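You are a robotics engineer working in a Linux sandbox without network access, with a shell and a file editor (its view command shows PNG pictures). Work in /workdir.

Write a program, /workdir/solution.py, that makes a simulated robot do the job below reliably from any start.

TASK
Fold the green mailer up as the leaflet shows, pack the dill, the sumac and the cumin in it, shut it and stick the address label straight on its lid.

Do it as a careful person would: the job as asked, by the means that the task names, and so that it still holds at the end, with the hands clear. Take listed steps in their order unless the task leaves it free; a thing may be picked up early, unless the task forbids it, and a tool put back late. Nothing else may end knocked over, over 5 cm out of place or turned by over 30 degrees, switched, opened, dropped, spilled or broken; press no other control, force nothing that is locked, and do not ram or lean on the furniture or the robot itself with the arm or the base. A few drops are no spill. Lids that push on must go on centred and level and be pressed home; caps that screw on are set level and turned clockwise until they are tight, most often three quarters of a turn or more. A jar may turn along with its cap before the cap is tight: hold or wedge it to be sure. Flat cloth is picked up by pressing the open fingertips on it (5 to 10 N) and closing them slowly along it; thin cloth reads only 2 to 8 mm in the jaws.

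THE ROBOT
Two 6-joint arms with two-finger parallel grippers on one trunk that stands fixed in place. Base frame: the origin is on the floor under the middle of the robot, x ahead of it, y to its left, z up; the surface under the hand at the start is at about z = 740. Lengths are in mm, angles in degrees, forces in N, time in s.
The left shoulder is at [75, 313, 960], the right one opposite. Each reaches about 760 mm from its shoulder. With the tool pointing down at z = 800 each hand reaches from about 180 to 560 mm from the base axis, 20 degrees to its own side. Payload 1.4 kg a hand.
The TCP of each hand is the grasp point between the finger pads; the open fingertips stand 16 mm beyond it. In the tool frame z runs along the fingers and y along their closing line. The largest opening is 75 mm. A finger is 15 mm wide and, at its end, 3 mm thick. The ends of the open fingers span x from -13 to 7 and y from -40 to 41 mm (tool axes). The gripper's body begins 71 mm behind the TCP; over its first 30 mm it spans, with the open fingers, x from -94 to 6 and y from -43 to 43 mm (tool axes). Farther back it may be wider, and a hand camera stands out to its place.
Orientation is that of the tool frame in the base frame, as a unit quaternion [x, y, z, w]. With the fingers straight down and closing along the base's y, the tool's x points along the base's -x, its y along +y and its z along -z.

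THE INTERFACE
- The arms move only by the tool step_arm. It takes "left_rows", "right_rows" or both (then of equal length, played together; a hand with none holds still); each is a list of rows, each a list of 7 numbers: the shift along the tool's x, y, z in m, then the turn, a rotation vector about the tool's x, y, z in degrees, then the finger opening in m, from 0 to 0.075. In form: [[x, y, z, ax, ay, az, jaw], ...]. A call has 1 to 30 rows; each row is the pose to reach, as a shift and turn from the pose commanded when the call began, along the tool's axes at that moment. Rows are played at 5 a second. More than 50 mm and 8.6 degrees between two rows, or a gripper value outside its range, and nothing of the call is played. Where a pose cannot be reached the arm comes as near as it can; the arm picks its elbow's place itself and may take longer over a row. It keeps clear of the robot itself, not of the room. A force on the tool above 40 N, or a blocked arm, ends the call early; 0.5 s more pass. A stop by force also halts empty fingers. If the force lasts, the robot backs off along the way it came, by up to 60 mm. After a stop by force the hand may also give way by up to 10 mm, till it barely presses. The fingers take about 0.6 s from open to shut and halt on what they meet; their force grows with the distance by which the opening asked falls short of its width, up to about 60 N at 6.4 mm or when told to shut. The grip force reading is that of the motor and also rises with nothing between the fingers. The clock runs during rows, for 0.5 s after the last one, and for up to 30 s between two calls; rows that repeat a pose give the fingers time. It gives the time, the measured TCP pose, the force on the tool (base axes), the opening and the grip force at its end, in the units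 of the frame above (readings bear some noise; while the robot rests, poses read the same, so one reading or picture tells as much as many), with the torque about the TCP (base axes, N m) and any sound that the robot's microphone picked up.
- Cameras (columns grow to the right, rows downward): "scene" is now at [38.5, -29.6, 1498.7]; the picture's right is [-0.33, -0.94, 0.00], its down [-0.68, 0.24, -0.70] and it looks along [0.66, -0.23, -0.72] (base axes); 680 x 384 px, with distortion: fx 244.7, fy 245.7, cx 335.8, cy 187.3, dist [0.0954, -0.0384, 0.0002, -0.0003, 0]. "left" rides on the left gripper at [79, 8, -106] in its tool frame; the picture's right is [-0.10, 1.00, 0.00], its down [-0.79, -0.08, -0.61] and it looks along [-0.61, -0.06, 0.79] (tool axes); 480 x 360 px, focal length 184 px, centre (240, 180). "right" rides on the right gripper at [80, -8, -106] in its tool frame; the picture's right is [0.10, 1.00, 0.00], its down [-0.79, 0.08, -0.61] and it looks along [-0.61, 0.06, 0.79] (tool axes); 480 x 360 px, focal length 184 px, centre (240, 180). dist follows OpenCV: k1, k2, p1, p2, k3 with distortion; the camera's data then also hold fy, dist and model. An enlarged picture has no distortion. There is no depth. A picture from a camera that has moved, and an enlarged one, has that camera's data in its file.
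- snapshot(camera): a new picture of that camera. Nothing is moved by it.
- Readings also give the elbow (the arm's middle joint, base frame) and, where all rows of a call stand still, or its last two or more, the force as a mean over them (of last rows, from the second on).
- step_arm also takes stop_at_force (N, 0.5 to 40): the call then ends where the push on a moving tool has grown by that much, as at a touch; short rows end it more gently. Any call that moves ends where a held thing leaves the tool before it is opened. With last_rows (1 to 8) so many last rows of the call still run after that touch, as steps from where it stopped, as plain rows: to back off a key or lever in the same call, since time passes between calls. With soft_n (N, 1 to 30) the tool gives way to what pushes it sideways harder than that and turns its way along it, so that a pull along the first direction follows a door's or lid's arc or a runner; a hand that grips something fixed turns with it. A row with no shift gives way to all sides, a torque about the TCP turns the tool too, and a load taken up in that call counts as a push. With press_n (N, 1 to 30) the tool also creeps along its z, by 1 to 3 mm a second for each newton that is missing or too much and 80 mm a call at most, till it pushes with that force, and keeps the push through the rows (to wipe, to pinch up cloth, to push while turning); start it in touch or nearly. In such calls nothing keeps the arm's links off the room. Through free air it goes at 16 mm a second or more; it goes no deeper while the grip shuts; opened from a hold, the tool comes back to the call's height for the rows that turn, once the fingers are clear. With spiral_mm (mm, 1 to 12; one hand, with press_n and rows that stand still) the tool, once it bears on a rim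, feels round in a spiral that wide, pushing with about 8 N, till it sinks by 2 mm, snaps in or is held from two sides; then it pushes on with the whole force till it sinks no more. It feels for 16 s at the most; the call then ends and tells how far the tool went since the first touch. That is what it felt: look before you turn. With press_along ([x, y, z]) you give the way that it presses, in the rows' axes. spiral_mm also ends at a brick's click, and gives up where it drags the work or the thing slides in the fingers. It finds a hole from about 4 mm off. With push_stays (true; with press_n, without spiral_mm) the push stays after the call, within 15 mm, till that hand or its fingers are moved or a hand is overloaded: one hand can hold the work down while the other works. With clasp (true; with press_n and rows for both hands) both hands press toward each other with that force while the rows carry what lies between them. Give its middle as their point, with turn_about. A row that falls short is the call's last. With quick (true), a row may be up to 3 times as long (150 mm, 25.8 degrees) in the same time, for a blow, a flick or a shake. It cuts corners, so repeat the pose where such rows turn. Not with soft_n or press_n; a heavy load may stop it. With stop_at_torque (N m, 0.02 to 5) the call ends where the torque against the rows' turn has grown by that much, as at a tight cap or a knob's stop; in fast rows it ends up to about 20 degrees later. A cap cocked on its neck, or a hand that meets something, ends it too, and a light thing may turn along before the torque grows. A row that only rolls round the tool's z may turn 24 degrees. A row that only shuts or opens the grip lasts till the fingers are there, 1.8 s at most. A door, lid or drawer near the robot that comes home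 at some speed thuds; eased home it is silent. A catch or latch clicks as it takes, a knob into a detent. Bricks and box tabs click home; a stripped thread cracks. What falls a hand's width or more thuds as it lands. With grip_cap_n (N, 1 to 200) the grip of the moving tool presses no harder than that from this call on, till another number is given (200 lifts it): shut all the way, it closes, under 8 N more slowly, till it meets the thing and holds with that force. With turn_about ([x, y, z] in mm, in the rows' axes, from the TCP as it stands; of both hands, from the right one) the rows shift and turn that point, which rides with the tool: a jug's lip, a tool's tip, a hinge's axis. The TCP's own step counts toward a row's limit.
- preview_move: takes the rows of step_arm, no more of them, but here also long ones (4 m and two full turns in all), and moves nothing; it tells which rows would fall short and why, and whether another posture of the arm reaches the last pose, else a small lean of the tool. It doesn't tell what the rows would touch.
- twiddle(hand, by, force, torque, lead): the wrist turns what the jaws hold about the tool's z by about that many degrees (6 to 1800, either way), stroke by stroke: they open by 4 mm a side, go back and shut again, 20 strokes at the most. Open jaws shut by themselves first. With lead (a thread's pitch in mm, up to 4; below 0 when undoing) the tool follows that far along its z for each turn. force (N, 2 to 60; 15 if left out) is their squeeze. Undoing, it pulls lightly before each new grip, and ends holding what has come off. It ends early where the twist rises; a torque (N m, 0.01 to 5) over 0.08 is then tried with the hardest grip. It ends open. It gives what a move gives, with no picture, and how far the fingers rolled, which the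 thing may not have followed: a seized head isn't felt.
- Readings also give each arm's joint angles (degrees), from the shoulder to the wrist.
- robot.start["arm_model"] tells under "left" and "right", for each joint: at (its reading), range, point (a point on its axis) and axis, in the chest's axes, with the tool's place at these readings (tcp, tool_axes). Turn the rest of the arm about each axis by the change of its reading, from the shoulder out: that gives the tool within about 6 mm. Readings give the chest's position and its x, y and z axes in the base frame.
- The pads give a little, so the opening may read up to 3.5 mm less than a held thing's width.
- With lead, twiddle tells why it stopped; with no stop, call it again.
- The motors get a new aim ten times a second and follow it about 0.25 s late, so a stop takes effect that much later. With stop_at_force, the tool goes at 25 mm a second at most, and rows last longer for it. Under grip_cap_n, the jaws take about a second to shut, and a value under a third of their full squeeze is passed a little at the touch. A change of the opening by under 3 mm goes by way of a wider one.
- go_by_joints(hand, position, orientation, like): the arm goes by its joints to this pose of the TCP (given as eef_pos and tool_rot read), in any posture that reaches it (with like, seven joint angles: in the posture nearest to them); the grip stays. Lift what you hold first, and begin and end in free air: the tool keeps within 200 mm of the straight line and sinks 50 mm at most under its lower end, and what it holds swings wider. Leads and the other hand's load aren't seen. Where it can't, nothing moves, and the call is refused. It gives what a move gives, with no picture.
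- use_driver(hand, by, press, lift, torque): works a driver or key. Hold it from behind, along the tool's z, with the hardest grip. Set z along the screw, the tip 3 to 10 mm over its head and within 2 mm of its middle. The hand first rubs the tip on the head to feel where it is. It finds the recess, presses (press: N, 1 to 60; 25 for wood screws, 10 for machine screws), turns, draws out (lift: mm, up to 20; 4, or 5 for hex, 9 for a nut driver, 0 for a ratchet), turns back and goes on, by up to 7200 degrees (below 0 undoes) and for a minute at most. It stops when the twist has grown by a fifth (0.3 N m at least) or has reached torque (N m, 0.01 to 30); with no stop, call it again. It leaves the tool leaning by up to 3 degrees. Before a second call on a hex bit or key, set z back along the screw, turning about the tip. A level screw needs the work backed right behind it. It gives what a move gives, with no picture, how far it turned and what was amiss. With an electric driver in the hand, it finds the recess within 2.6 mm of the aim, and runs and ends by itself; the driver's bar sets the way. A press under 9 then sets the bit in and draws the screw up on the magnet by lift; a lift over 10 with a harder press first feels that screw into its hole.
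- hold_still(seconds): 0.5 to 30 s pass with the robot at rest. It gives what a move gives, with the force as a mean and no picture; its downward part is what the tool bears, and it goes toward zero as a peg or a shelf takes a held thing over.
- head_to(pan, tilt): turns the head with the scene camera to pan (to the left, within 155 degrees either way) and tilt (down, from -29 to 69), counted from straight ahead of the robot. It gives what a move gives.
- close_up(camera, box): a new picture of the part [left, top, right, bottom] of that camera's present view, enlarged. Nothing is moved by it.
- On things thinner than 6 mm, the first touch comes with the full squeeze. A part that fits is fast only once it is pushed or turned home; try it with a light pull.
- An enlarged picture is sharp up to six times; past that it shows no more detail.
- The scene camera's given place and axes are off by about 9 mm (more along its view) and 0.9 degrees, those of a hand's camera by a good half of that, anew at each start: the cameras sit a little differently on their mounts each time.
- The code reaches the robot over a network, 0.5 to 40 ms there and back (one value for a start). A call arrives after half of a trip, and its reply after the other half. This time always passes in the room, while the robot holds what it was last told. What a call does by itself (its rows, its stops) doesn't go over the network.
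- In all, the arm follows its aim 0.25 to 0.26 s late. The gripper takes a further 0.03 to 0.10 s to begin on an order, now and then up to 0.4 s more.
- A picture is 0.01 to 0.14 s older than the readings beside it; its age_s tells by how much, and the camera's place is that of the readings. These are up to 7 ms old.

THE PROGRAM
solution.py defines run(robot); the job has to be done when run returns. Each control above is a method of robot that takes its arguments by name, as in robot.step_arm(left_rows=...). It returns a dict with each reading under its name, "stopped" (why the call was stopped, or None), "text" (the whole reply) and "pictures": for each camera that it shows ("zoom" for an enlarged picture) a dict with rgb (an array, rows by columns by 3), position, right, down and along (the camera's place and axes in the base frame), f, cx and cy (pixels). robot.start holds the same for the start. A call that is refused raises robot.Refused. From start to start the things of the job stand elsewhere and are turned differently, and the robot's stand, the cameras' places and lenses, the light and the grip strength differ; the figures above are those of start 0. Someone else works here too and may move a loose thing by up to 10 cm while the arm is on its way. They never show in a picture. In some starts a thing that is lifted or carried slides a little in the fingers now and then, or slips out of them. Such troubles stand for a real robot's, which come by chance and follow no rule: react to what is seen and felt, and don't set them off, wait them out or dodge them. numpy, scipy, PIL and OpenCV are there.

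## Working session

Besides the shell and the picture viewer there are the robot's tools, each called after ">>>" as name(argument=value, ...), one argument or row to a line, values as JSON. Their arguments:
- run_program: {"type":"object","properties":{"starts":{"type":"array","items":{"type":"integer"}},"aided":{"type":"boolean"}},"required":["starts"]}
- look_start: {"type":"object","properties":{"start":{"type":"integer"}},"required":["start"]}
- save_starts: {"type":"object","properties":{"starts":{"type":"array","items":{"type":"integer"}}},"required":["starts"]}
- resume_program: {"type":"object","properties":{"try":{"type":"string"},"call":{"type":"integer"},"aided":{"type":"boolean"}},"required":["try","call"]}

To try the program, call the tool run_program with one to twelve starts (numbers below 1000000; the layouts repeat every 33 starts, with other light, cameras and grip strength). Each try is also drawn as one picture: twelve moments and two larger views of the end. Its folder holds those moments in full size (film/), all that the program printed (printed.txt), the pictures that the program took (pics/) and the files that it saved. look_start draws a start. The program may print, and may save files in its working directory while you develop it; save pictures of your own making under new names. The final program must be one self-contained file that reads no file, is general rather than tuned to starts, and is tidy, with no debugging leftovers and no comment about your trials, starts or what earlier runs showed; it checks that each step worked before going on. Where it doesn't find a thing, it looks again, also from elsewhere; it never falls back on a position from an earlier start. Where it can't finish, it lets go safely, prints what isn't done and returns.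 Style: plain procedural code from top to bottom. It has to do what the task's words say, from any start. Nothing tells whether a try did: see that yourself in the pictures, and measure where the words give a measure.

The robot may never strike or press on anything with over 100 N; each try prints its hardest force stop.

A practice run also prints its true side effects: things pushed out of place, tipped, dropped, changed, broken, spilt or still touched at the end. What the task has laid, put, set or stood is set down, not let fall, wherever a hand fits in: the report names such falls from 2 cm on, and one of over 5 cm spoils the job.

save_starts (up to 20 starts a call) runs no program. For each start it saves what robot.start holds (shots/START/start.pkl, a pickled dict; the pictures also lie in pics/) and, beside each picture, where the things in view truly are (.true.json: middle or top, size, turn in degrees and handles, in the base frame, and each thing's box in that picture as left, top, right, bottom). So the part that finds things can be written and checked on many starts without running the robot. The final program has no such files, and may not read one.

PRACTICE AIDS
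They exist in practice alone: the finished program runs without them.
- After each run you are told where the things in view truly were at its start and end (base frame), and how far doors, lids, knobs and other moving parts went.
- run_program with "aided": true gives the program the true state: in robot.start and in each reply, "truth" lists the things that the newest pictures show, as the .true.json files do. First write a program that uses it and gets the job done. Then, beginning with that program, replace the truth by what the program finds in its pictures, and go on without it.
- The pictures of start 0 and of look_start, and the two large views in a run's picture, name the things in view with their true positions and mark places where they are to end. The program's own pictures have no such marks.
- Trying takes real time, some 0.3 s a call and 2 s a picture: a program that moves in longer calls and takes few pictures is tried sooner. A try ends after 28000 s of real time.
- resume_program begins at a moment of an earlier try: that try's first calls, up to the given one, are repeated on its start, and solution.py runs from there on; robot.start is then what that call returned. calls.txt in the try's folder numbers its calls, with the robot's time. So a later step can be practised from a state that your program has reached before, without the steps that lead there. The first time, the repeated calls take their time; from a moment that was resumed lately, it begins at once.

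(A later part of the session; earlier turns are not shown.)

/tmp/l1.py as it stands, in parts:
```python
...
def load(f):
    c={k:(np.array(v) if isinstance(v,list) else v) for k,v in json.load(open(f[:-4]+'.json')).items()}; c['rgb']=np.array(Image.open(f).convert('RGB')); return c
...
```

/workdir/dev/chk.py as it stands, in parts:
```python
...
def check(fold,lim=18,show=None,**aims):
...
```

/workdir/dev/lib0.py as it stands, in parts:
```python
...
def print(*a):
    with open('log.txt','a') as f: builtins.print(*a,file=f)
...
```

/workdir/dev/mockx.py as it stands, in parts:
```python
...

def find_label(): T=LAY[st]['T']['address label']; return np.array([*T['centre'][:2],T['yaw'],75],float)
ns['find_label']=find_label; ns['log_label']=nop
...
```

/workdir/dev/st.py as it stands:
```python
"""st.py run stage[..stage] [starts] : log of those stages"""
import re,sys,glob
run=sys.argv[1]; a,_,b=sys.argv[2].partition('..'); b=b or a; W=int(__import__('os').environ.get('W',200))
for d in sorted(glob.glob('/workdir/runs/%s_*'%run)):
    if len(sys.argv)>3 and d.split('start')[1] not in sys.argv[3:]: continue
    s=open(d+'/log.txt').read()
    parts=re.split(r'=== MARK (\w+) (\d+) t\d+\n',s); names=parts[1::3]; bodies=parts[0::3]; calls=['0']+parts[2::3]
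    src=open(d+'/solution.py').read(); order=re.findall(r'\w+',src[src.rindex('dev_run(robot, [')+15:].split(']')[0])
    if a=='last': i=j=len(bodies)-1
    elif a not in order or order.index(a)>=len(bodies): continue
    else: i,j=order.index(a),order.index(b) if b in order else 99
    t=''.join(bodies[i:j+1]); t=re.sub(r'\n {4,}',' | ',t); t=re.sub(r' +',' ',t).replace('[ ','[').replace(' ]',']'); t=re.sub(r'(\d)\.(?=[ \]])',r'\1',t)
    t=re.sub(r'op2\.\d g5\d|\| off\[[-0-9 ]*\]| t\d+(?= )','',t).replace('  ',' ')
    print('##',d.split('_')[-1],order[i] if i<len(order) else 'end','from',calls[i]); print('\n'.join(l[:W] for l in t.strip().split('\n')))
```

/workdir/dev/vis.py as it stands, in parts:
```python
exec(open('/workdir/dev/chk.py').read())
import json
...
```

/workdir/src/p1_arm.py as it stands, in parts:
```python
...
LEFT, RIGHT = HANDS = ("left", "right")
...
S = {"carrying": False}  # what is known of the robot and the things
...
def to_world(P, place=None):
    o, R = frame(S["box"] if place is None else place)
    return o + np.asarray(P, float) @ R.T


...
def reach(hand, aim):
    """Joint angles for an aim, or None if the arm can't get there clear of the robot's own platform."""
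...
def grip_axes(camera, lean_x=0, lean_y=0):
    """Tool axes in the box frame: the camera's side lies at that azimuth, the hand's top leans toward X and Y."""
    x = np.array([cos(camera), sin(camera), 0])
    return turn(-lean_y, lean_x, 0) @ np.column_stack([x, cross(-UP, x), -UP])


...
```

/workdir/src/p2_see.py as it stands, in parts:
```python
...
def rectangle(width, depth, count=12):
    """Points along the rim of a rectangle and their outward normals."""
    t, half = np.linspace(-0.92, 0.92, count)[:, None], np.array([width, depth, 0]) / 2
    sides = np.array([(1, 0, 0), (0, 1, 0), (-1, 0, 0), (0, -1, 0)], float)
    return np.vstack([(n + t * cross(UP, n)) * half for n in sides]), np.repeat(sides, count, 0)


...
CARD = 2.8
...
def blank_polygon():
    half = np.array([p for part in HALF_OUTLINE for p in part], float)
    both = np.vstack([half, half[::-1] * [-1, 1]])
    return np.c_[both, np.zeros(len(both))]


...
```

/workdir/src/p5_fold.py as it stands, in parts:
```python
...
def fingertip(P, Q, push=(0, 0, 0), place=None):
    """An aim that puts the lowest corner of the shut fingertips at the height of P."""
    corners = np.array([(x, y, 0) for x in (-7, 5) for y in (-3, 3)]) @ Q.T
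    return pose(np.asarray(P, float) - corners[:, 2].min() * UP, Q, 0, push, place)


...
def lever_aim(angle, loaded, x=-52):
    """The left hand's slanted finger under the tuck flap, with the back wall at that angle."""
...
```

View /tmp/m2.png

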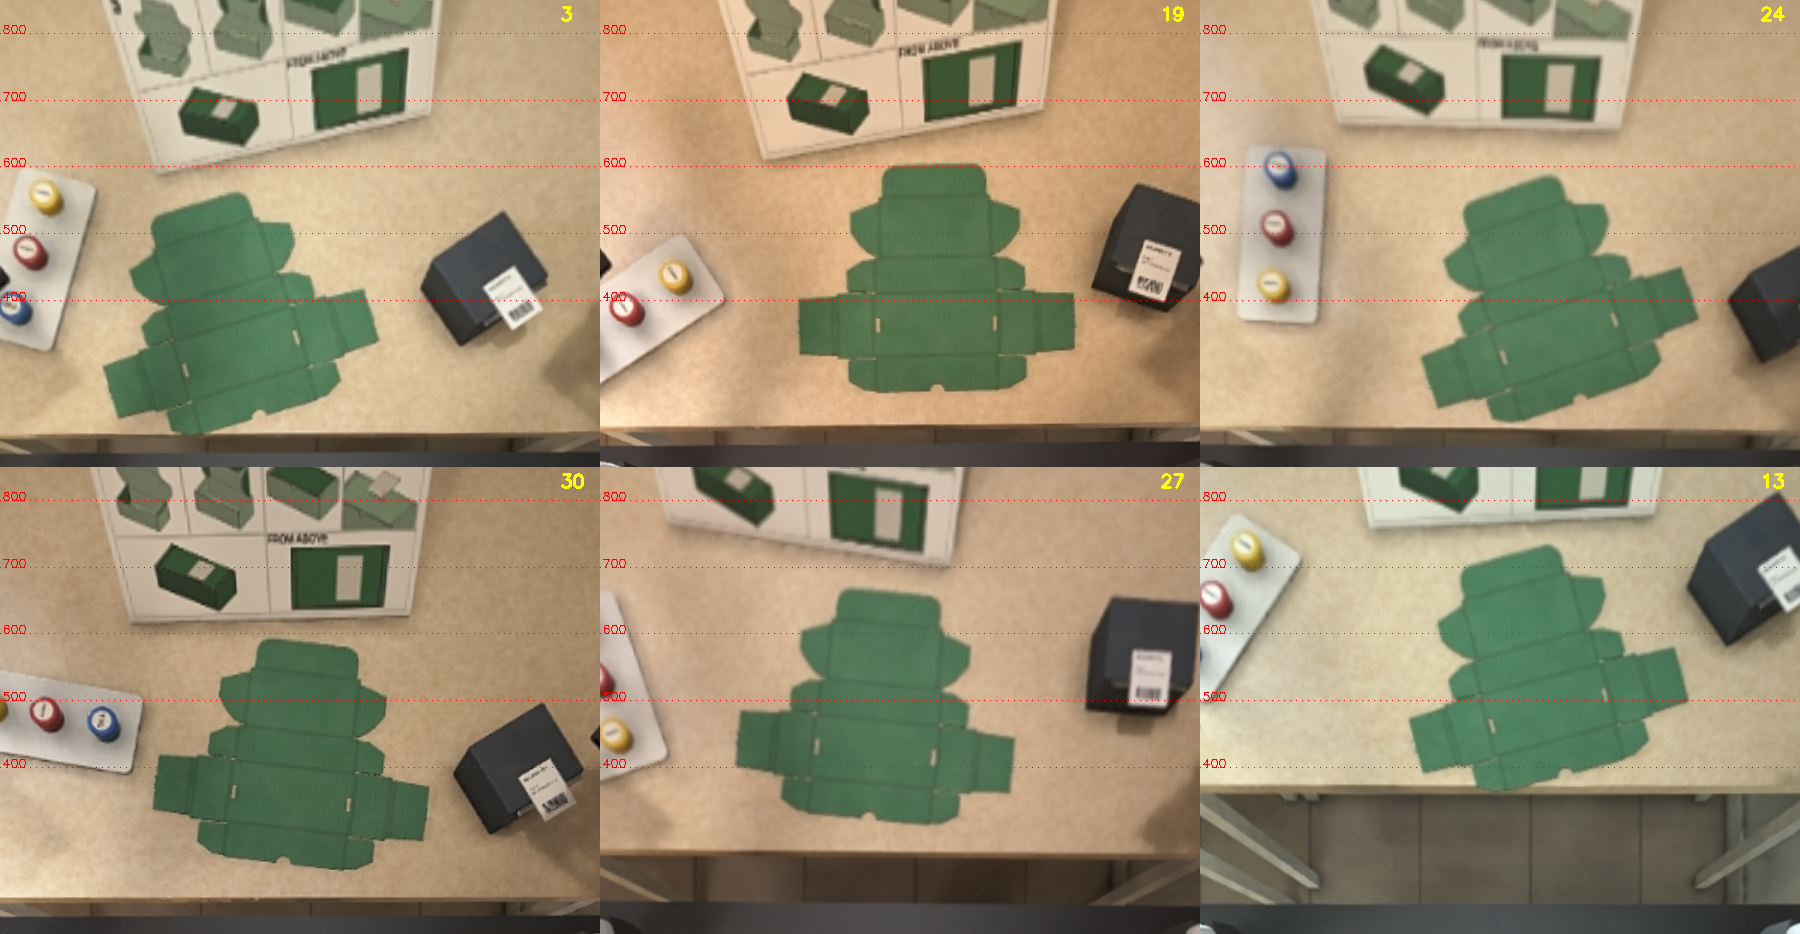

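View /tmp/m.png

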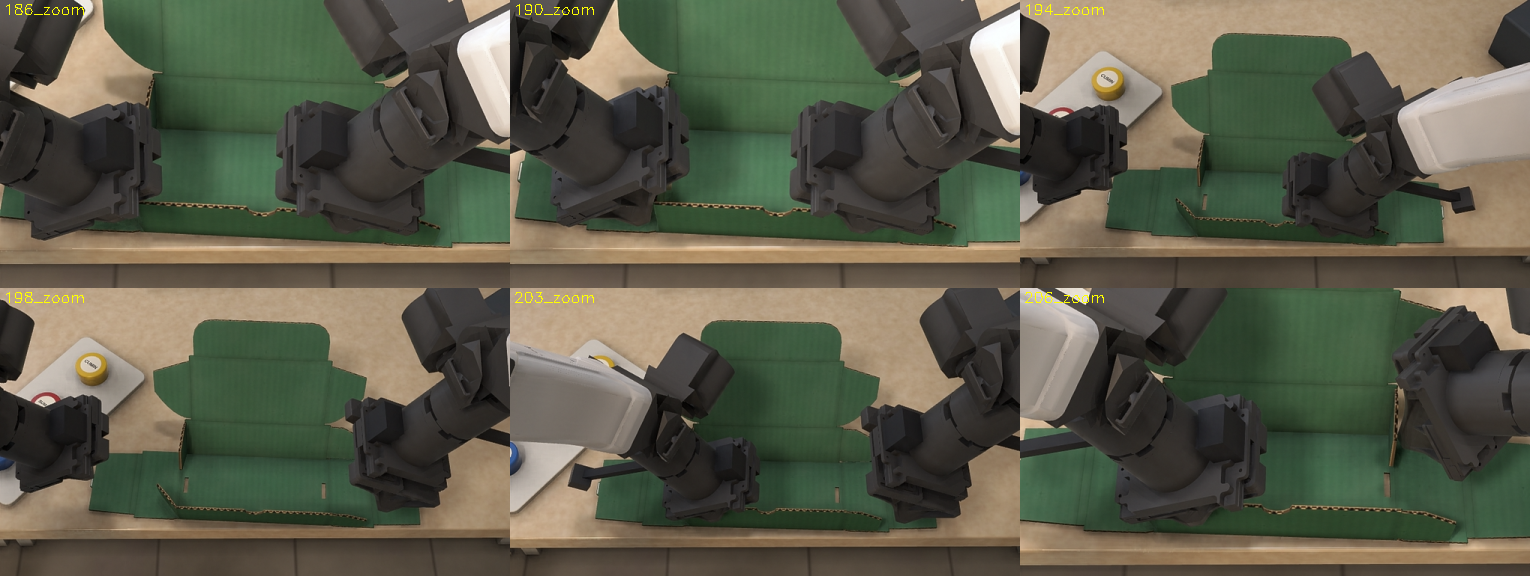

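```bash
cd /workdir && W=250 python3 dev/st.py 058 left_ears 29 30 0; python3 - <<'E'
from PIL import Image
a=[Image.open('/workdir/runs/058_start29/pics/%d_zoom.png'%k).crop((60,150,360,384)).resize((750,585)) for k in (186,190)]
m=Image.new('RGB',(1500,585)); m.paste(a[0],(0,0)); m.paste(a[1],(750,0)); m.save('/tmp/m.png')
E
```

```text
## start0 left_ears from 141
#146 hold R[58 -48 25] e[-1 4 -1] F[3 -2 10] op2.4 g61 | fw=87 bw=77 box[383 11 -90]
#150 behind L[-118 75 9] e[0 -2 -1] F[0 5 -2]
#151 half L[-97 19 25] e[1 -4 2] F[-1 3 -3] | lbe=86
#154 peak L[-66 34 21] e[-1 -2 1] F[-2 -1 2] R[59 -49 25] e[0 4 -1] F[1 0 11] op2.4 g60 | bw=73 lbe=151
#159 let L[-175 24 103] e[-2 -1 1] F[1 0 -2] | lbe=86
#162 behind L[-118 -73 13] e[-1 0 0] F[1 2 -2]
#163 half L[-102 -24 13] e[-4 -5 -3] F[-3 -4 2] | lfe=76 box[387 9 -93] off[2 4 -3] 
#166 peak L[-76 -27 13] e[-3 -4 -3] F[-1 0 1] R[59 -48 25] e[0 5 -1] F[1 0 11] op2.4 g60 | lfe=155 off[2 4 -3] 
#171 let L[-178 -29 96] e[0 3 0] F[1 -1 -2] | lfe=88
## start29 left_ears from 139
#144 hold R[60 -48 25] e[0 2 -1] F[0 -1 9] | fw=87 bw=77 box[411 -14 -90]
#148 behind L[-117 78 9] e[0 1 -1] F[1 7 -2]
#149 half L[-96 21 25] e[3 -2 3] F[-1 2 -3] | lbe=90
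#152 peak L[-64 35 22] e[1 -1 2] F[-3 -3 2] R[60 -48 25] e[0 2 -1] F[0 0 10] | bw=68 lbe=150
#157 let L[-174 29 104] e[-2 0 2] F[0 0 -2] | lbe=86
#160 behind L[-118 -72 14] e[-1 1 0] F[2 2 -2]
#161 half L[-104 -25 14] e[-6 -5 -2] F[-4 -4 1] | lfe=54 box[416 -17 -92] off[4 6 -3] 
#164 peak L[-91 -29 12] e[-18 -6 -4] F[-15 3 11] r[-2 4 2] R[64 -47 24] e[5 4 -2] F[5 0 13] | lfe=90 box[416 -21 -92] off[8 6 -3] 
#169 let L[-184 -37 97] e[-1 2 1] F[1 0 -2] | lfe=50
## start30 left_ears from 143
#151 hold R[60 -48 26] e[0 0 0] F[-4 4 5] | bw=77 lid=1 fw=87 box[370 11 -92]
#155 behind L[-117 77 11] e[0 0 1] F[0 6 -3]
#156 half L[-96 21 27] e[2 -2 5] F[-1 1 -2] | lbe=88 off[-1 -2 1] 
#159 peak L[-66 34 23] e[-1 -2 3] F[-1 -3 2] R[61 -49 26] e[1 0 0] F[0 1 5] | lbe=153 bw=72 off[-1 -2 1] 
#164 let L[-176 30 105] e[-3 0 3] F[0 0 -1] | lbe=87
#168 behind L[-118 -73 14] e[0 0 1] F[0 1 0]
#169 half L[-104 -28 13] e[-5 -8 -3] F[-2 -4 2] | lfe=55 box[373 7 -94] off[4 5 -3] 
#172 peak L[-87 -30 11] e[-14 -7 -5] F[-11 3 5] r[-1 3 1] R[67 -47 26] e[8 1 0] F[4 0 12] | lfe=119 box[373 1 -94] off[10 5 -3] 
#177 let L[-186 -38 96] e[-1 0 0] F[0 1 -2] | lfe=67
```

```bash
cd /workdir && W=250 python3 dev/st.py 058 raise_lid 18 9 13 29 0 12; cat dev/mock2.py | head -20
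```

```text
## start0 raise_lid from 66
#68 tipped R[23 -45 -4] e[-2 2 1] F[2 -1 4] z11 tilt21
#74 pinned L[-65 202 19] e[1 3 -4] F[0 1 -2] R[53 27 3] e[2 1 -3] F[1 0 19] | bw=9 lid=6 box[354 12 -93]
 #75 TEXT the right forearm leant on something, up to 7 N
 #76 TEXT the right forearm leant on something, up to 7 N
#76 peak L[-57 77 144] e[-5 11 -9] F[-4 6 -2] r[3 2 0] R[56 22 3] e[5 -4 -2] F[4 -3 23] | row=3 bw=67 lid=10 tuck=-4 box[341 5 -86] off[8 -13 7] z5 tilt3 z5 tilt3 z5 tilt3
 #79 TEXT the right forearm leant on something, up to 6 N
#82 raised L[-134 217 64] e[-1 -3 0] F[0 1 0] R[69 15 65] e[1 -1 0] F[-1 2 -2] | row=1 bw=34 lid=1 tuck=1
## start12 raise_lid from 70
#72 tipped R[24 -46 -4] e[-1 2 1] F[0 -2 4] z9 tilt19
#78 pinned L[-70 203 21] e[1 3 -2] F[1 -6 0] R[51 28 3] e[2 -1 -3] F[0 0 21] | bw=9 lid=6 box[341 71 -93]
 #79 TEXT the right forearm leant on something, up to 10 N
 #80 TEXT the right forearm leant on something, up to 10 N
#80 peak L[-57 76 145] e[-5 10 -9] F[-3 6 -4] r[4 2 0] R[54 25 4] e[5 -4 -2] F[5 -4 22] | bw=65 row=3 lid=14 rwg=-2 tuck=-3 box[329 65 -87] off[7 -12 6] z5 tilt3 z5 tilt3 z5 tilt3
 #83 TEXT the right forearm leant on something, up to 11 N
#86 raised L[-134 212 62] e[-2 -7 -2] F[-1 4 -1] R[72 15 64] e[2 0 -1] F[-2 1 -2] | bw=33 row=1 lid=1 tuck=1
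## start13 raise_lid from 66
#70 tipped R[26 -45 -4] e[1 0 1] F[2 -1 3] | z4 tilt13
#76 pinned L[-65 201 23] e[-1 4 0] F[-1 -5 0] R[56 26 3] e[5 0 -3] F[0 1 19] | bw=10 lid=7 box[386 11 -92]
 #77 TEXT the right forearm leant on something, up to 6 N
 #78 TEXT the right forearm leant on something, up to 5 N
#78 peak L[-57 78 144] e[-5 12 -10] F[-5 8 -4] r[4 2 0] R[59 22 4] e[7 -4 -1] F[3 -3 22] | bw=68 row=3 lid=8 tuck=-8 box[374 5 -85] off[6 -12 7] z6 tilt3 z6 tilt3 z6 tilt3
 #81 TEXT the right forearm leant on something, up to 6 N
#84 raised L[-130 215 65] e[1 -2 1] F[1 -7 2] R[75 12 65] e[4 -4 -1] F[0 1 -3] | bw=35 row=1 lid=1 tuck=1
## start18 raise_lid from 67
#72 tipped R[25 -47 -5] e[0 0 0] F[0 -1 4] | box[349 15 -91] off[0 -4 0] z11 tilt24
#78 pinned L[-68 204 20] e[-2 4 -3] F[-1 -6 2] R[53 27 3] e[3 -1 -2] F[2 -2 22] | bw=8 lid=6 box[349 12 -94]
 #79 TEXT the right forearm leant on something, up to 8 N
 #80 TEXT the right forearm leant on something, up to 8 N
#80 peak L[-58 76 146] e[-6 9 -8] F[-2 7 -5] r[3 2 0] R[57 23 3] e[6 -6 -2] F[4 -4 22] | row=3 bw=66 lid=11 tuck=-3 box[335 6 -86] off[7 -14 8] z5 tilt3 z5 tilt3 z5 tilt3
 #83 TEXT the right forearm leant on something, up to 8 N
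 #83 TEXT stopped in row 3 (right hand): the force on the tool passed its limit at 40 N (the readings are from after the stop); the commanded pose is now the measured one
 #83 STOPPED stopped in row 3 (right hand): the force on the tool passed its limit at 40 N (the readings are from after the stop); the commanded pose is now the measured one
TROUBLE a move was stopped | row=0 bw=64 lid=7 tuck=2 box[325 2 -79] off[12 -23 15]
## start29 raise_lid from 64
#66 tipped R[24 -44 -5] e[-1 3 0] F[1 -1 3] | z5 tilt18
#72 pinned L[-69 207 22] e[-1 4 -1] F[-1 -7 1] R[52 33 3] e[1 0 -2] F[1 -1 19] | bw=8 lid=6 box[368 -16 -93]
 #73 TEXT the right forearm leant on something, up to 9 N
 #74 TEXT the right forearm leant on something, up to 5 N
#74 peak L[-60 78 143] e[-8 11 -11] F[-5 8 -3] r[3 3 1] R[55 28 4] e[5 -5 -1] F[3 -4 24] | row=3 bw=65 lid=10 tuck=-7 rwg=-2 box[352 -25 -84] off[10 -15 9] z5 tilt3 z5 tilt3 z5 tilt3
 #77 TEXT the right forearm leant on something, up to 8 N
#80 raised L[-127 225 63] e[-1 -2 -1] F[1 6 -2] R[70 17 65] e[2 -1 -1] F[-1 3 -2] | row=1 bw=33 lid=1
## start9 raise_lid from 64
#69 tipped R[27 -47 -4] e[2 -1 1] F[0 0 3] | z4 tilt12
#75 pinned L[-65 202 20] e[0 3 -2] F[-1 -6 2] R[55 24 3] e[4 -3 -2] F[-1 2 17] | bw=10 lid=6 box[376 12 -92]
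 #76 TEXT the right forearm leant on something, up to 5 N
 #77 TEXT the right forearm leant on something, up to 4 N
#77 peak L[-58 75 145] e[-6 8 -9] F[-4 8 -4] r[3 2 0] R[58 20 4] e[7 -7 -1] F[2 -1 21] | row=3 bw=68 lid=8 tuck=-5 box[362 4 -84] off[8 -14 8] z5 tilt3 z5 tilt3 z5 tilt3
 #80 TEXT the right forearm leant on something, up to 5 N
 #80 TEXT stopped in row 3 (right hand): the force on the tool passed its limit at 40 N (the readings are from after the stop); the commanded pose is now the measured one
 #80 STOPPED stopped in row 3 (right hand): the force on the tool passed its limit at 40 N (the readings are from after the stop); the commanded pose is now the measured one
TROUBLE a move was stopped | row=0 bw=63 lid=6 tuck=2 box[349 -1 -76] off[14 -27 16]
"""dry run of the dev build on a kinematic stand-in: mock2.py start [start ...]"""
import sys
src=open('/workdir/dev/mock.py').read().split("if __name__")[0]; exec(src)
LAY=pickle.load(open('/workdir/dev/layouts.pkl','rb'))
class M2(Mock):
    def go_by_joints(s,hand,position,orientation): s.c[hand]=(np.array(position),Rot.from_quat(orientation).as_matrix()); return s.reply()
os.makedirs('/tmp/mock',exist_ok=True); os.chdir('/tmp/mock')
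for st in map(int,sys.argv[1:]):
    os.system('rm -f *'); ns={}; exec(open('/workdir/solution.py').read(),ns); m=M2(st); del m.start['truth']; m.r.pop('truth'); Z=ns['S']
    def survey(): Z['box']=LAY[st]['place'].astype(float); Z['edge']=np.array([LAY[st]['edge'][0],0.]); Z['wide']=m.start['pictures']['scene']
    def nop(*a,**k): pass
    ns['survey']=survey
    for k in('calibration_shot','finish_calibration','locate_flat','locate','rq','peek','hpeek','trim'): ns[k]=nop
    def mark(name): print('  --',name,m.n) if len(sys.argv)==2 else 0
    ns['mark']=mark
    if os.path.exists('/workdir/dev/mockx.py'): exec(open('/workdir/dev/mockx.py').read())
    print('START',st); ns['run'](m); print('calls',m.n,'clock',round(m.r['clock']),flush=True)
    os.system('grep -A12 -E "Traceback|File " log.txt | tail -12; grep -E "UNREACH|TROUBLE" log.txt | head -8')
```

```bash
cd /workdir && cat > /tmp/a.py <<'E'
exec(open('/workdir/dev/chk.py').read())
for bx in (268,345,386):
  for by in (15,110):
    S['box']=np.array([bx,by,-90.])
    for X,Y,lean,ly in ((55,5,33,0),(70,-10,33,-15),(70,-10,45,-10),(120,-5,25,-15),(120,-5,10,0)):
        a=fingertip([X,Y,CARD],grip_axes(0,lean,ly))
        print(bx,by,(X,Y,lean,ly),reach(RIGHT,a) is not None,' | '.join(check({'back':b,'lid':8},lim=14,right=a,left=lever_aim(b,1)).replace('Ltip-tuck','').replace('Lfin-tuck','') for b in (92,)))
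E
python3 /tmp/a.py | cut -c1-200
```

```text
268 15 (55, 5, 33, 0) True Rbody-lid -20, Rbody-rwg -17, Rbody-tuck -14, Rtipm-base -0, Ltipp-tuck 2, Rtipm-table 3, Lfinp-tuck 4, Ltipp-lid 10, rwrist-tuck -16, ryawm-tuck -6, rroll-lid -7
268 15 (70, -10, 33, -15) False Rtipp-base 0, Ltipp-tuck 2, Rtipp-table 3, Lfinp-tuck 4, Ltipp-lid 10, ryawm-platform -3, ryawm-tuck 25
268 15 (70, -10, 45, -10) True Rtipp-base 0, Ltipp-tuck 2, Rtipp-table 3, Lfinp-tuck 4, Ltipp-lid 10, Rtipp-row 14, ryawm-platform 9
268 15 (120, -5, 25, -15) False Rtipp-row -0, Ltipp-tuck 2, Rtipp-table 3, Lfinp-tuck 4, Ltipp-lid 10, ryawm-platform 3
268 15 (120, -5, 10, 0) True Rbody-lid -9, Rbody-rwg -8, Rtipm-row 0, Ltipp-tuck 2, Rtipm-table 3, Lfinp-tuck 4, Rbody-tuck 6, Ltipp-lid 10, rwrist-tuck -28, ryawm-tuck -19, rroll-rwg 4
268 110 (55, 5, 33, 0) True Rbody-lid -20, Rbody-rwg -17, Rbody-tuck -14, Rtipm-base -0, Ltipp-tuck 2, Rtipm-table 3, Lfinp-tuck 4, Ltipp-lid 10, rwrist-tuck -18, ryawm-tuck -8, rroll-lid -7
268 110 (70, -10, 33, -15) False Rtipp-base 0, Ltipp-tuck 2, Rtipp-table 3, Lfinp-tuck 4, Ltipp-lid 10, ryawm-platform 2
268 110 (70, -10, 45, -10) True Rtipp-base 0, Ltipp-tuck 2, Rtipp-table 3, Lfinp-tuck 4, Ltipp-lid 10, Rtipp-row 14
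268 110 (120, -5, 25, -15) True Rtipp-row -0, Ltipp-tuck 2, Rtipp-table 3, Lfinp-tuck 4, Ltipp-lid 10, ryawm-platform 8
268 110 (120, -5, 10, 0) True Rbody-lid -9, Rbody-rwg -8, Rtipm-row 0, Ltipp-tuck 2, Rtipm-table 3, Lfinp-tuck 4, Rbody-tuck 6, Ltipp-lid 10, rwrist-tuck -28, ryawm-tuck -22, rroll-rwg 4
345 15 (55, 5, 33, 0) True Rbody-lid -20, Rbody-rwg -17, Rbody-tuck -14, Rtipm-base -0, Ltipp-tuck 2, Rtipm-table 3, Lfinp-tuck 4, Ltipp-lid 10, rwrist-tuck -13, ryawm-tuck -3, rroll-lid -7
345 15 (70, -10, 33, -15) True Rtipp-base 0, Ltipp-tuck 2, Rtipp-table 3, Lfinp-tuck 4, Ltipp-lid 10, rwrist-tuck 26, ryawm-tuck 20
345 15 (70, -10, 45, -10) True Rtipp-base 0, Ltipp-tuck 2, Rtipp-table 3, Lfinp-tuck 4, Ltipp-lid 10, Rtipp-row 14
345 15 (120, -5, 25, -15) True Rtipp-row -0, Ltipp-tuck 2, Rtipp-table 3, Lfinp-tuck 4, Ltipp-lid 10
345 15 (120, -5, 10, 0) True Rbody-lid -9, Rbody-rwg -8, Rtipm-row 0, Ltipp-tuck 2, Rtipm-table 3, Lfinp-tuck 4, Rbody-tuck 6, Ltipp-lid 10, rwrist-tuck -25, ryawm-tuck -16, rroll-rwg 4
345 110 (55, 5, 33, 0) True Rbody-lid -20, Rbody-rwg -17, Rbody-tuck -14, Rtipm-base -0, Ltipp-tuck 2, Rtipm-table 3, Lfinp-tuck 4, Ltipp-lid 10, rwrist-tuck -17, ryawm-tuck -7, rroll-lid -7
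345 110 (70, -10, 33, -15) True Rtipp-base 0, Ltipp-tuck 2, Rtipp-table 3, Lfinp-tuck 4, Ltipp-lid 10, ryawm-tuck 25
345 110 (70, -10, 45, -10) True Rtipp-base 0, Ltipp-tuck 2, Rtipp-table 3, Lfinp-tuck 4, Ltipp-lid 10, Rtipp-row 14
345 110 (120, -5, 25, -15) True Rtipp-row -0, Ltipp-tuck 2, Rtipp-table 3, Lfinp-tuck 4, Ltipp-lid 10
345 110 (120, -5, 10, 0) True Rbody-lid -9, Rbody-rwg -8, Rtipm-row 0, Ltipp-tuck 2, Rtipm-table 3, Lfinp-tuck 4, Rbody-tuck 6, Ltipp-lid 10, rwrist-tuck -28, ryawm-tuck -19, rroll-rwg 4
386 15 (55, 5, 33, 0) True Rbody-lid -20, Rbody-rwg -17, Rbody-tuck -14, Rtipm-base -0, Ltipp-tuck 2, Rtipm-table 3, Lfinp-tuck 4, Ltipp-lid 10, rwrist-tuck -12, ryawm-tuck -1, rroll-lid -7
386 15 (70, -10, 33, -15) True Rtipp-base 0, Ltipp-tuck 2, Rtipp-table 3, Lfinp-tuck 4, Ltipp-lid 10, rwrist-tuck 25, ryawm-tuck 19
386 15 (70, -10, 45, -10) True Rtipp-base 0, Ltipp-tuck 2, Rtipp-table 3, Lfinp-tuck 4, Ltipp-lid 10, Rtipp-row 14
386 15 (120, -5, 25, -15) True Rtipp-row -0, Ltipp-tuck 2, Rtipp-table 3, Lfinp-tuck 4, Ltipp-lid 10
386 15 (120, -5, 10, 0) True Rbody-lid -9, Rbody-rwg -8, Rtipm-row 0, Ltipp-tuck 2, Rtipm-table 3, Lfinp-tuck 4, Rbody-tuck 6, Ltipp-lid 10, rwrist-tuck -24, ryawm-tuck -14, rroll-rwg 4
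386 110 (55, 5, 33, 0) True Rbody-lid -20, Rbody-rwg -17, Rbody-tuck -14, Rtipm-base -0, Ltipp-tuck 2, Rtipm-table 3, Lfinp-tuck 4, Ltipp-lid 10, rwrist-tuck -16, ryawm-tuck -5, rroll-lid -7
386 110 (70, -10, 33, -15) True Rtipp-base 0, Ltipp-tuck 2, Rtipp-table 3, Lfinp-tuck 4, Ltipp-lid 10, ryawm-tuck 23
386 110 (70, -10, 45, -10) True Rtipp-base 0, Ltipp-tuck 2, Rtipp-table 3, Lfinp-tuck 4, Ltipp-lid 10, Rtipp-row 14
386 110 (120, -5, 25, -15) True Rtipp-row -0, Ltipp-tuck 2, Rtipp-table 3, Lfinp-tuck 4, Ltipp-lid 10
386 110 (120, -5, 10, 0) True Rbody-lid -9, Rbody-rwg -8, Rtipm-row 0, Ltipp-tuck 2, Rtipm-table 3, Lfinp-tuck 4, Rbody-tuck 6, Ltipp-lid 10, rwrist-tuck -27, ryawm-tuck -18, rroll-rwg 4
```

```bash
cd /workdir && W=230 python3 dev/st.py 058 roll_left..roll_right 30 19 | grep -v -E "TEXT|^#[0-9]+ (press|lifted)"; W=200 python3 dev/st.py 058 roll_left 27 0 | grep -E "##|lifted|under|up "
```

```text
## start19 roll_left from 239
#243 under L[-187 -14 89] e[1 -2 1] F[-1 1 -3] R[94 -2 74] e[4 -7 -3] F[3 -3 1] op1.9 g60 | low=18 lwt=9 liw=8 off[5 -9 0] z60 tilt4 z60 tilt4
#247 up L[-108 -9 79] e[2 -2 2] F[-2 4 -2] op56.4 g0 R[89 5 9] e[-6 1 2] F[5 -2 11] op2.4 g60 | lfe=89 low=87 rfe=93 lbe=89 box[389 15 -90]
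#252 rolled L[-83 -13 21] e[6 -1 3] F[-7 -3 14] op20.0 g59 R[89 5 9] e[-6 1 2] F[3 0 11] op2.4 g60 | low=90 lwt=91 liw=69
#258 open L[-84 -10 11] e[5 2 1] F[0 0 2] op30.4 g0 | lwt=90 liw=70
#274 changed L[-90 -2 15] e[-3 3 1] F[0 0 0] op8.3 g49 R[139 -36 89] e[1 -4 -3] F[-2 2 0] op30.3 g0 | rfe=86 lwt=71 liw=109 rbe=89 box[390 18 -90]
#282 under L[-94 -12 81] e[-7 -7 -3] F[-2 -2 1] op8.3 g49 R[188 -12 86] e[1 0 -1] F[1 0 -3] | row=14 rwt=8 riw=7 off[-4 -9 0] z65 tilt3 z65 tilt3
#286 up L[-89 -4 14] e[-3 0 0] F[-3 -3 14] op8.7 g50 R[115 -7 76] e[0 1 0] F[3 -4 1] op56.6 g1 | lwt=73 liw=107 row=53 rwt=2 riw=2 box[393 28 -90]
#291 rolled L[-88 0 15] e[-2 4 1] F[-3 0 8] op8.7 g50 R[86 -11 24] e[-3 1 6] F[3 1 16] r[0 0 4] op35.1 g59 | rfe=90 row=90 rwt=23 riw=5 rbe=91 rwg=-2 box[396 27 -92] off[1 3 -2] 
#297 open R[84 -11 19] e[-5 1 10] F[1 0 30] r[0 0 4] op35.0 g60 z2 tilt2 | rwt=41 off[1 3 -2] z2 tilt2 | z2 tilt2
## start30 roll_left from 247
#251 under L[-187 -17 89] e[1 -5 1] F[-1 0 -3] R[93 -1 74] e[3 -5 -3] F[5 -3 0] op2.5 g18 | liw=8 lwt=9 low=16 off[5 -8 1] z60 tilt4 z60 tilt4
#255 up L[-111 0 80] e[3 -1 4] F[-1 -1 3] op56.5 g0 R[89 6 9] e[-2 -1 2] F[3 -4 16] op3.0 g20 | lwt=11 lfe=88 low=83 lbe=88 box[378 34 -87]
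#260 rolled L[-89 -12 20] e[0 0 2] F[-3 -2 8] op9.4 g7 R[90 7 8] e[-1 0 1] F[4 -3 14] op3.0 g20 | liw=104 lwt=76 lfe=89 low=90
 #264 STOPPED stopped in row 2 (left hand): the held thing left the tool; the commanded pose is now the measured one
#267 open L[-89 -9 12] e[0 3 2] F[1 1 0] op30.4 g0 | rbe=91 fw=84 off[-2 2 0] 
#282 changed L[-89 -4 15] e[0 1 1] F[-2 -1 2] op8.6 g39 R[132 -32 97] e[0 -2 5] F[-2 2 -1] op29.9 g0 | rfe=86 box[381 36 -87]
#290 under L[-93 -11 82] e[-3 -6 -2] F[-2 -3 1] op8.6 g40 R[188 -10 92] e[0 2 4] F[2 0 -3] | riw=8 rwt=9 row=16 box[390 79 -90] off[-3 -5 0] z66 tilt3 z66 tilt3
#294 up L[-89 -5 14] e[1 0 0] F[-1 0 6] op9.1 g41 R[112 -6 84] e[-2 4 8] F[3 -5 2] op56.8 g0 | riw=3 rwt=3 row=58 liw=98 lwt=82 lbe=90 box[395 75 -90]
#299 rolled L[-91 0 16] e[-1 4 2] F[-4 2 5] op9.0 g42 R[85 -9 29] e[-4 3 11] F[0 2 14] r[0 0 3] op33.5 g51 | riw=10 rwt=16 row=90 rfe=91 rwg=-2 box[397 78 -92] off[-3 2 -2] z2 tilt1 z2 tilt1
#305 open R[80 -8 24] e[-9 4 14] F[1 -5 21] r[1 1 3] op34.0 g32 z2 tilt1 z2 tilt1 | z2 tilt1
## start0 roll_left from 237
#239 lifted L[-227 -14 55] e[1 -2 -1] F[0 0 1] R[95 1 80] e[5 -4 0] F[1 -1 -2] op2.0 g60 | rfe=92 rbe=91 box[391 8 -90] off[4 -5 0] z68 tilt2
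#241 under L[-187 -14 87] e[1 -2 0] F[-3 1 -3] R[92 0 74] e[3 -5 -3] F[4 -3 0] op2.0 g60 | low=18 lwt=9 liw=8 off[3 -6 0] z59 tilt4 z59 tilt4
#245 up L[-111 -11 76] e[0 0 0] F[-3 0 3] op55.5 g0 R[90 6 9] e[-3 2 2] F[1 -2 17] op2.1 g60 | low=56 lwt=3 liw=2 box[397 16 -90]
## start27 roll_left from 232
#234 lifted L[-228 -17 56] e[0 -5 0] F[0 1 1] R[95 0 77] e[5 -5 -3] F[0 0 -2] | box[377 10 -89] off[4 -6 0] z68 tilt2
#236 under L[-187 -13 88] e[0 -1 1] F[-2 2 -2] R[94 -2 74] e[5 -7 -3] F[3 -3 2] | liw=8 lwt=9 low=16 off[5 -6 0] z63 tilt4 z63 tilt4
#240 up L[-111 -10 76] e[1 0 0] F[-2 0 1] op56.4 g0 R[88 6 7] e[-4 1 0] F[3 -3 10] | rfe=92 liw=2 lwt=2 low=56 box[383 17 -89]
```

```bash
cd /workdir && W=230 python3 dev/st.py 058 roll_left 30 24 | grep -E "##|rolled|press|open|TEXT"; cat dev/mockx.py | head -60; cat > /tmp/a.py <<'E'
exec(open('/workdir/dev/chk.py').read())
L=pickle.load(open('/workdir/dev/layouts.pkl','rb'))
import matplotlib; matplotlib.use('Agg'); import matplotlib.pyplot as plt
f,ax=plt.subplots(3,4,figsize=(16,9))
for a,i in zip(ax.ravel(),(7,8,30,2,3,10,12,17,6,25,32,26)):
    T=L[i]['T']; c=lambda n:np.array(T[n]['centre'])
    try:
        al=c('cumin')-c('dill'); B=to_world(rectangle(260,120,30)[0],[*c('sumac')[:2],np.degrees(np.arctan2(al[1],al[0]))])
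        F=to_world(rectangle(120,122,30)[0]+[0,47,0],[*c('address label')[:2],T['address label']['yaw']])
    except KeyError as e: print(i,e); continue
    a.plot(-B[:,1],B[:,0],'.',-F[:,1],F[:,0],'k.',ms=2); a.axhline(L[i]['edge'][0]); P=to_world(blank_polygon(),L[i]['place']); a.plot(-P[:,1],P[:,0],'g'); a.set_title(i); a.set_aspect(1); a.set_xlim(-500,500); a.set_ylim(180,720); a.grid()
plt.tight_layout(); plt.savefig('/tmp/m.png',dpi=90)
E
python3 /tmp/a.py
```

```text
## start24 roll_left from 238
#251 rolled L[-83 -13 21] e[6 -1 3] F[-7 -3 15] op20.0 g58 R[89 4 8] e[-5 1 1] F[2 0 9] | lfe=90 low=90 lwt=93 liw=67
#253 press L[-84 -13 19] e[5 -1 6] F[-6 -9 28] op19.6 g56 | lwt=91 liw=70
#255 press L[-85 -14 17] e[4 -2 7] F[-5 -7 34] op19.1 g52 | lwt=87 liw=75
#257 open L[-84 -10 10] e[5 2 1] F[-2 -2 1] op30.1 g1 | lwt=93 liw=68
## start30 roll_left from 247
#260 rolled L[-89 -12 20] e[0 0 2] F[-3 -2 8] op9.4 g7 R[90 7 8] e[-1 0 1] F[4 -3 14] op3.0 g20 | liw=104 lwt=76 lfe=89 low=90
 #262 TEXT heard: click
#262 press L[-90 -11 16] e[-1 1 2] F[-2 -3 11] op9.5 g8 | liw=100 lwt=81
 #264 TEXT stopped in row 2 (left hand): the held thing left the tool; the commanded pose is now the measured one
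#265 press L[-90 -10 12] e[-1 2 3] F[-1 1 4] op9.4 g5 
#267 open L[-89 -9 12] e[0 3 2] F[1 1 0] op30.4 g0 | rbe=91 fw=84 off[-2 2 0]
def both(**k): return {h+' '+n.replace('_',' '):v for h in ('left','right') for n,v in k.items()}
AFTER={'raise_lid':{'back':43,'lid':0},'raise_front':{'front':60},'crease_front':{'front':80},'crease_back':{'back':79},
 'hold_ears':{'back':85,'front':87},'fold_tuck':{'tuck':72},'right_wing':{'right wing':85},'left_wing':{'left wing':85},'lower_lid':{'lid':44},'shut':{'lid':90,'tuck':90,'left wing':90,'right wing':90}}
for _h in ('left','right'): AFTER['roll_'+_h]={_h+' outer':90,_h+' top':82,_h+' inner':98,_h+' back ear':90,_h+' front ear':90}
def mark(name):
    if len(sys.argv)==2: print('  --',name,m.n,round(m.r['clock']))
    Z['fold'].update(AFTER.get(name,{}))
ns['mark']=mark
ns['see']=nop; ns['angs']=nop; ns['scene_zoom']=nop; ns['true_angles']=lambda:{'lwt':90,'rwt':90}
def find_tins(): return {n:np.array(LAY[st]['T'][n]['centre'])-[0,0,11] for n in ns['TINS']}
ns['find_tins']=find_tins
def wrap_(name,after):
    f=ns[name]
    def g(*a,**k): r=f(*a,**k); after(*a,**k); return r
    ns[name]=g
wrap_('fold_ear',lambda h,w:Z['fold'].update({h+' '+w+' ear':84}))
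wrap_('drag',lambda goal,*a:Z.update(box=np.array(goal)))
_travel=ns['travel']; _step=m.step_arm; SHORT={v:k for k,v in ns['LONG'].items()}
def travel(**p):
    m.free=list(p); _travel(**p); m.free=None
m.free=None; ns['travel']=travel
def card(h,p,R,j):
    B=ns['frame'](Z['box'])[1]
    D=[d for d in dists({SHORT[k]:v for k,v in Z['fold'].items()},{h[0].upper():(ns['to_box'](p+16*R[:,2]),B.T@R,j)},3) if d[2]!='table']
    return D[0] if D else None
m.card=card

def find_label(): T=LAY[st]['T']['address label']; return np.array([*T['centre'][:2],T['yaw'],75],float)
ns['find_label']=find_label; ns['log_label']=nop
ns['hand_view']=lambda h:(None,None); ns['paper']=nop; ns['fit_rim']=lambda c,i,r,x,*a:(x,1)

ns['collect']=nop; ns['held_label_error']=lambda *a:np.zeros(3)
_tfl=ns['turn_for_label']
def locate():
    import sys
    if sys._getframe(1).f_code.co_name=='turn_for_label': Z['box']=Z['box']+[15,0,-70-Z['box'][2]]
ns['locate']=locate
import geo as _g
_HPTS={k:np.vstack([a+np.linspace(0,1,4)[:,None]*(b-a) for _,F in _g.FACES['L'+k] for a,b in zip(F,np.roll(F,1,0))]) for k in _g.HP}
def obst(h,p,R,j,q):
    lb=find_label(); out=[]
    pts=[(k,p+R[:,1]*j/2*({'p':1,'m':-1}[k[-1]] if k[:3] in('tip','fin') else 0)+V@R.T,0) for k,V in _HPTS.items()]
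    pts+=[(n,a+np.linspace(0,1,8)[:,None]*(b-a),min(r,45)) for n,a,b,r in caps(m.m[h],q)[1:5]]
    for k,P,r in pts:
        if h=='right':
            d=np.abs(ns['to_box'](P,lb)-[0,47,37])-[60,61,38]
            if 'label' in CUR[0] and k[:3]=='tip': continue
            out.append(((np.linalg.norm(np.maximum(d,0),axis=1)+np.minimum(d.max(1),0)).min()-r,k,'feeder'))
        elif CUR[0] in _names[:_names.index('pack')]:
            for n,c in find_tins().items():
                d=np.c_[np.linalg.norm(P[:,:2]-c[:2],axis=1)-21,P[:,2]-770]
                out.append(((np.linalg.norm(np.maximum(d,0),axis=1)+np.minimum(d.max(1),0)).min()-r,k,n))
    return min(out) if out else (99,)
m.obst=obst
CUR=['']; _names=[f.__name__ for f in ns['STEPS']]; _mark=mark
def mark(name): _mark(name); CUR[0]=(_names+[''])[_names.index(name)+1]; m.cur=CUR[0]; name in('move_back','right_ears','roll_right') and print('box',Z['box'].round(),end=' ')
ns['mark']=mark; m.cur=''Traceback (most recent call last):
  File "/tmp/a.py", line 3, in <module>
    import matplotlib; matplotlib.use('Agg'); import matplotlib.pyplot as plt
    ^^^^^^^^^^^^^^^^^
ModuleNotFoundError: No module named 'matplotlib'
```

View /tmp/m.png

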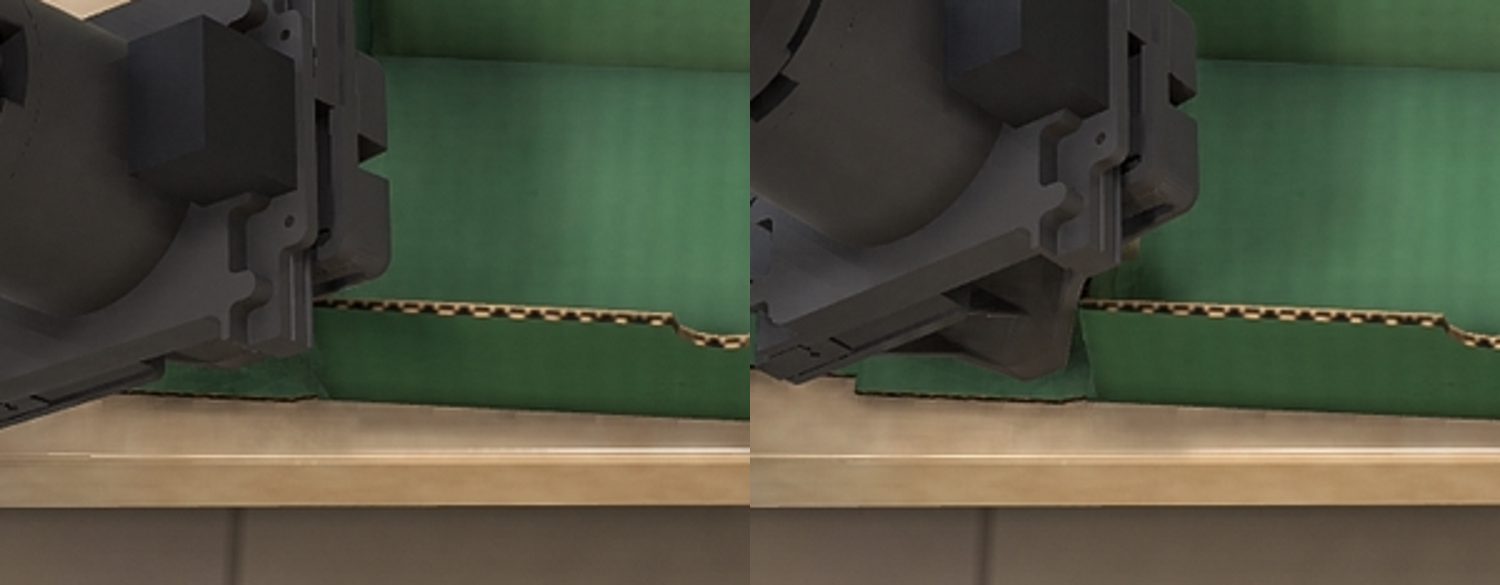

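```bash
cd /workdir && cat > /tmp/a.py <<'E'
exec(open('/workdir/dev/chk.py').read())
from PIL import Image
L=pickle.load(open('/workdir/dev/layouts.pkl','rb'))
ims=[]
for i in (7,8,30,2,3,10,12,17,6,25,32,26):
    T=L[i]['T']; c=lambda n:np.array(T[n]['centre']); im=np.full((260,500,3),255,np.uint8)
    px=lambda P:np.c_[250-P[:,1]/2,(700-P[:,0])/2].round().astype(np.int32)
    for k in range(-400,401,100): im[:,250+k//2]=220
    for k in range(200,700,100): im[(700-k)//2]=220
    al=c('cumin')-c('dill'); B=to_world(rectangle(260,120,30)[0],[*c('sumac')[:2],np.degrees(np.arctan2(al[1],al[0]))])
    F=to_world(rectangle(120,122,30)[0]+[0,47,0],[*c('address label')[:2],T['address label']['yaw']])
    cv2.polylines(im,[px(B)],1,(0,0,255)); cv2.polylines(im,[px(F)],1,(0,0,0)); cv2.polylines(im,[px(to_world(blank_polygon(),L[i]['place']))],1,(0,150,0)); im[int(700-L[i]['edge'][0])//2]=(200,100,0)
    cv2.putText(im,str(i),(5,20),0,.6,(255,0,0),2); im[:,0]=0; im[0]=0; ims.append(im)
Image.fromarray(np.vstack([np.hstack(ims[k:k+3]) for k in range(0,12,3)])).save('/tmp/m.png')
E
python3 /tmp/a.py
```

```text
(no output)
```

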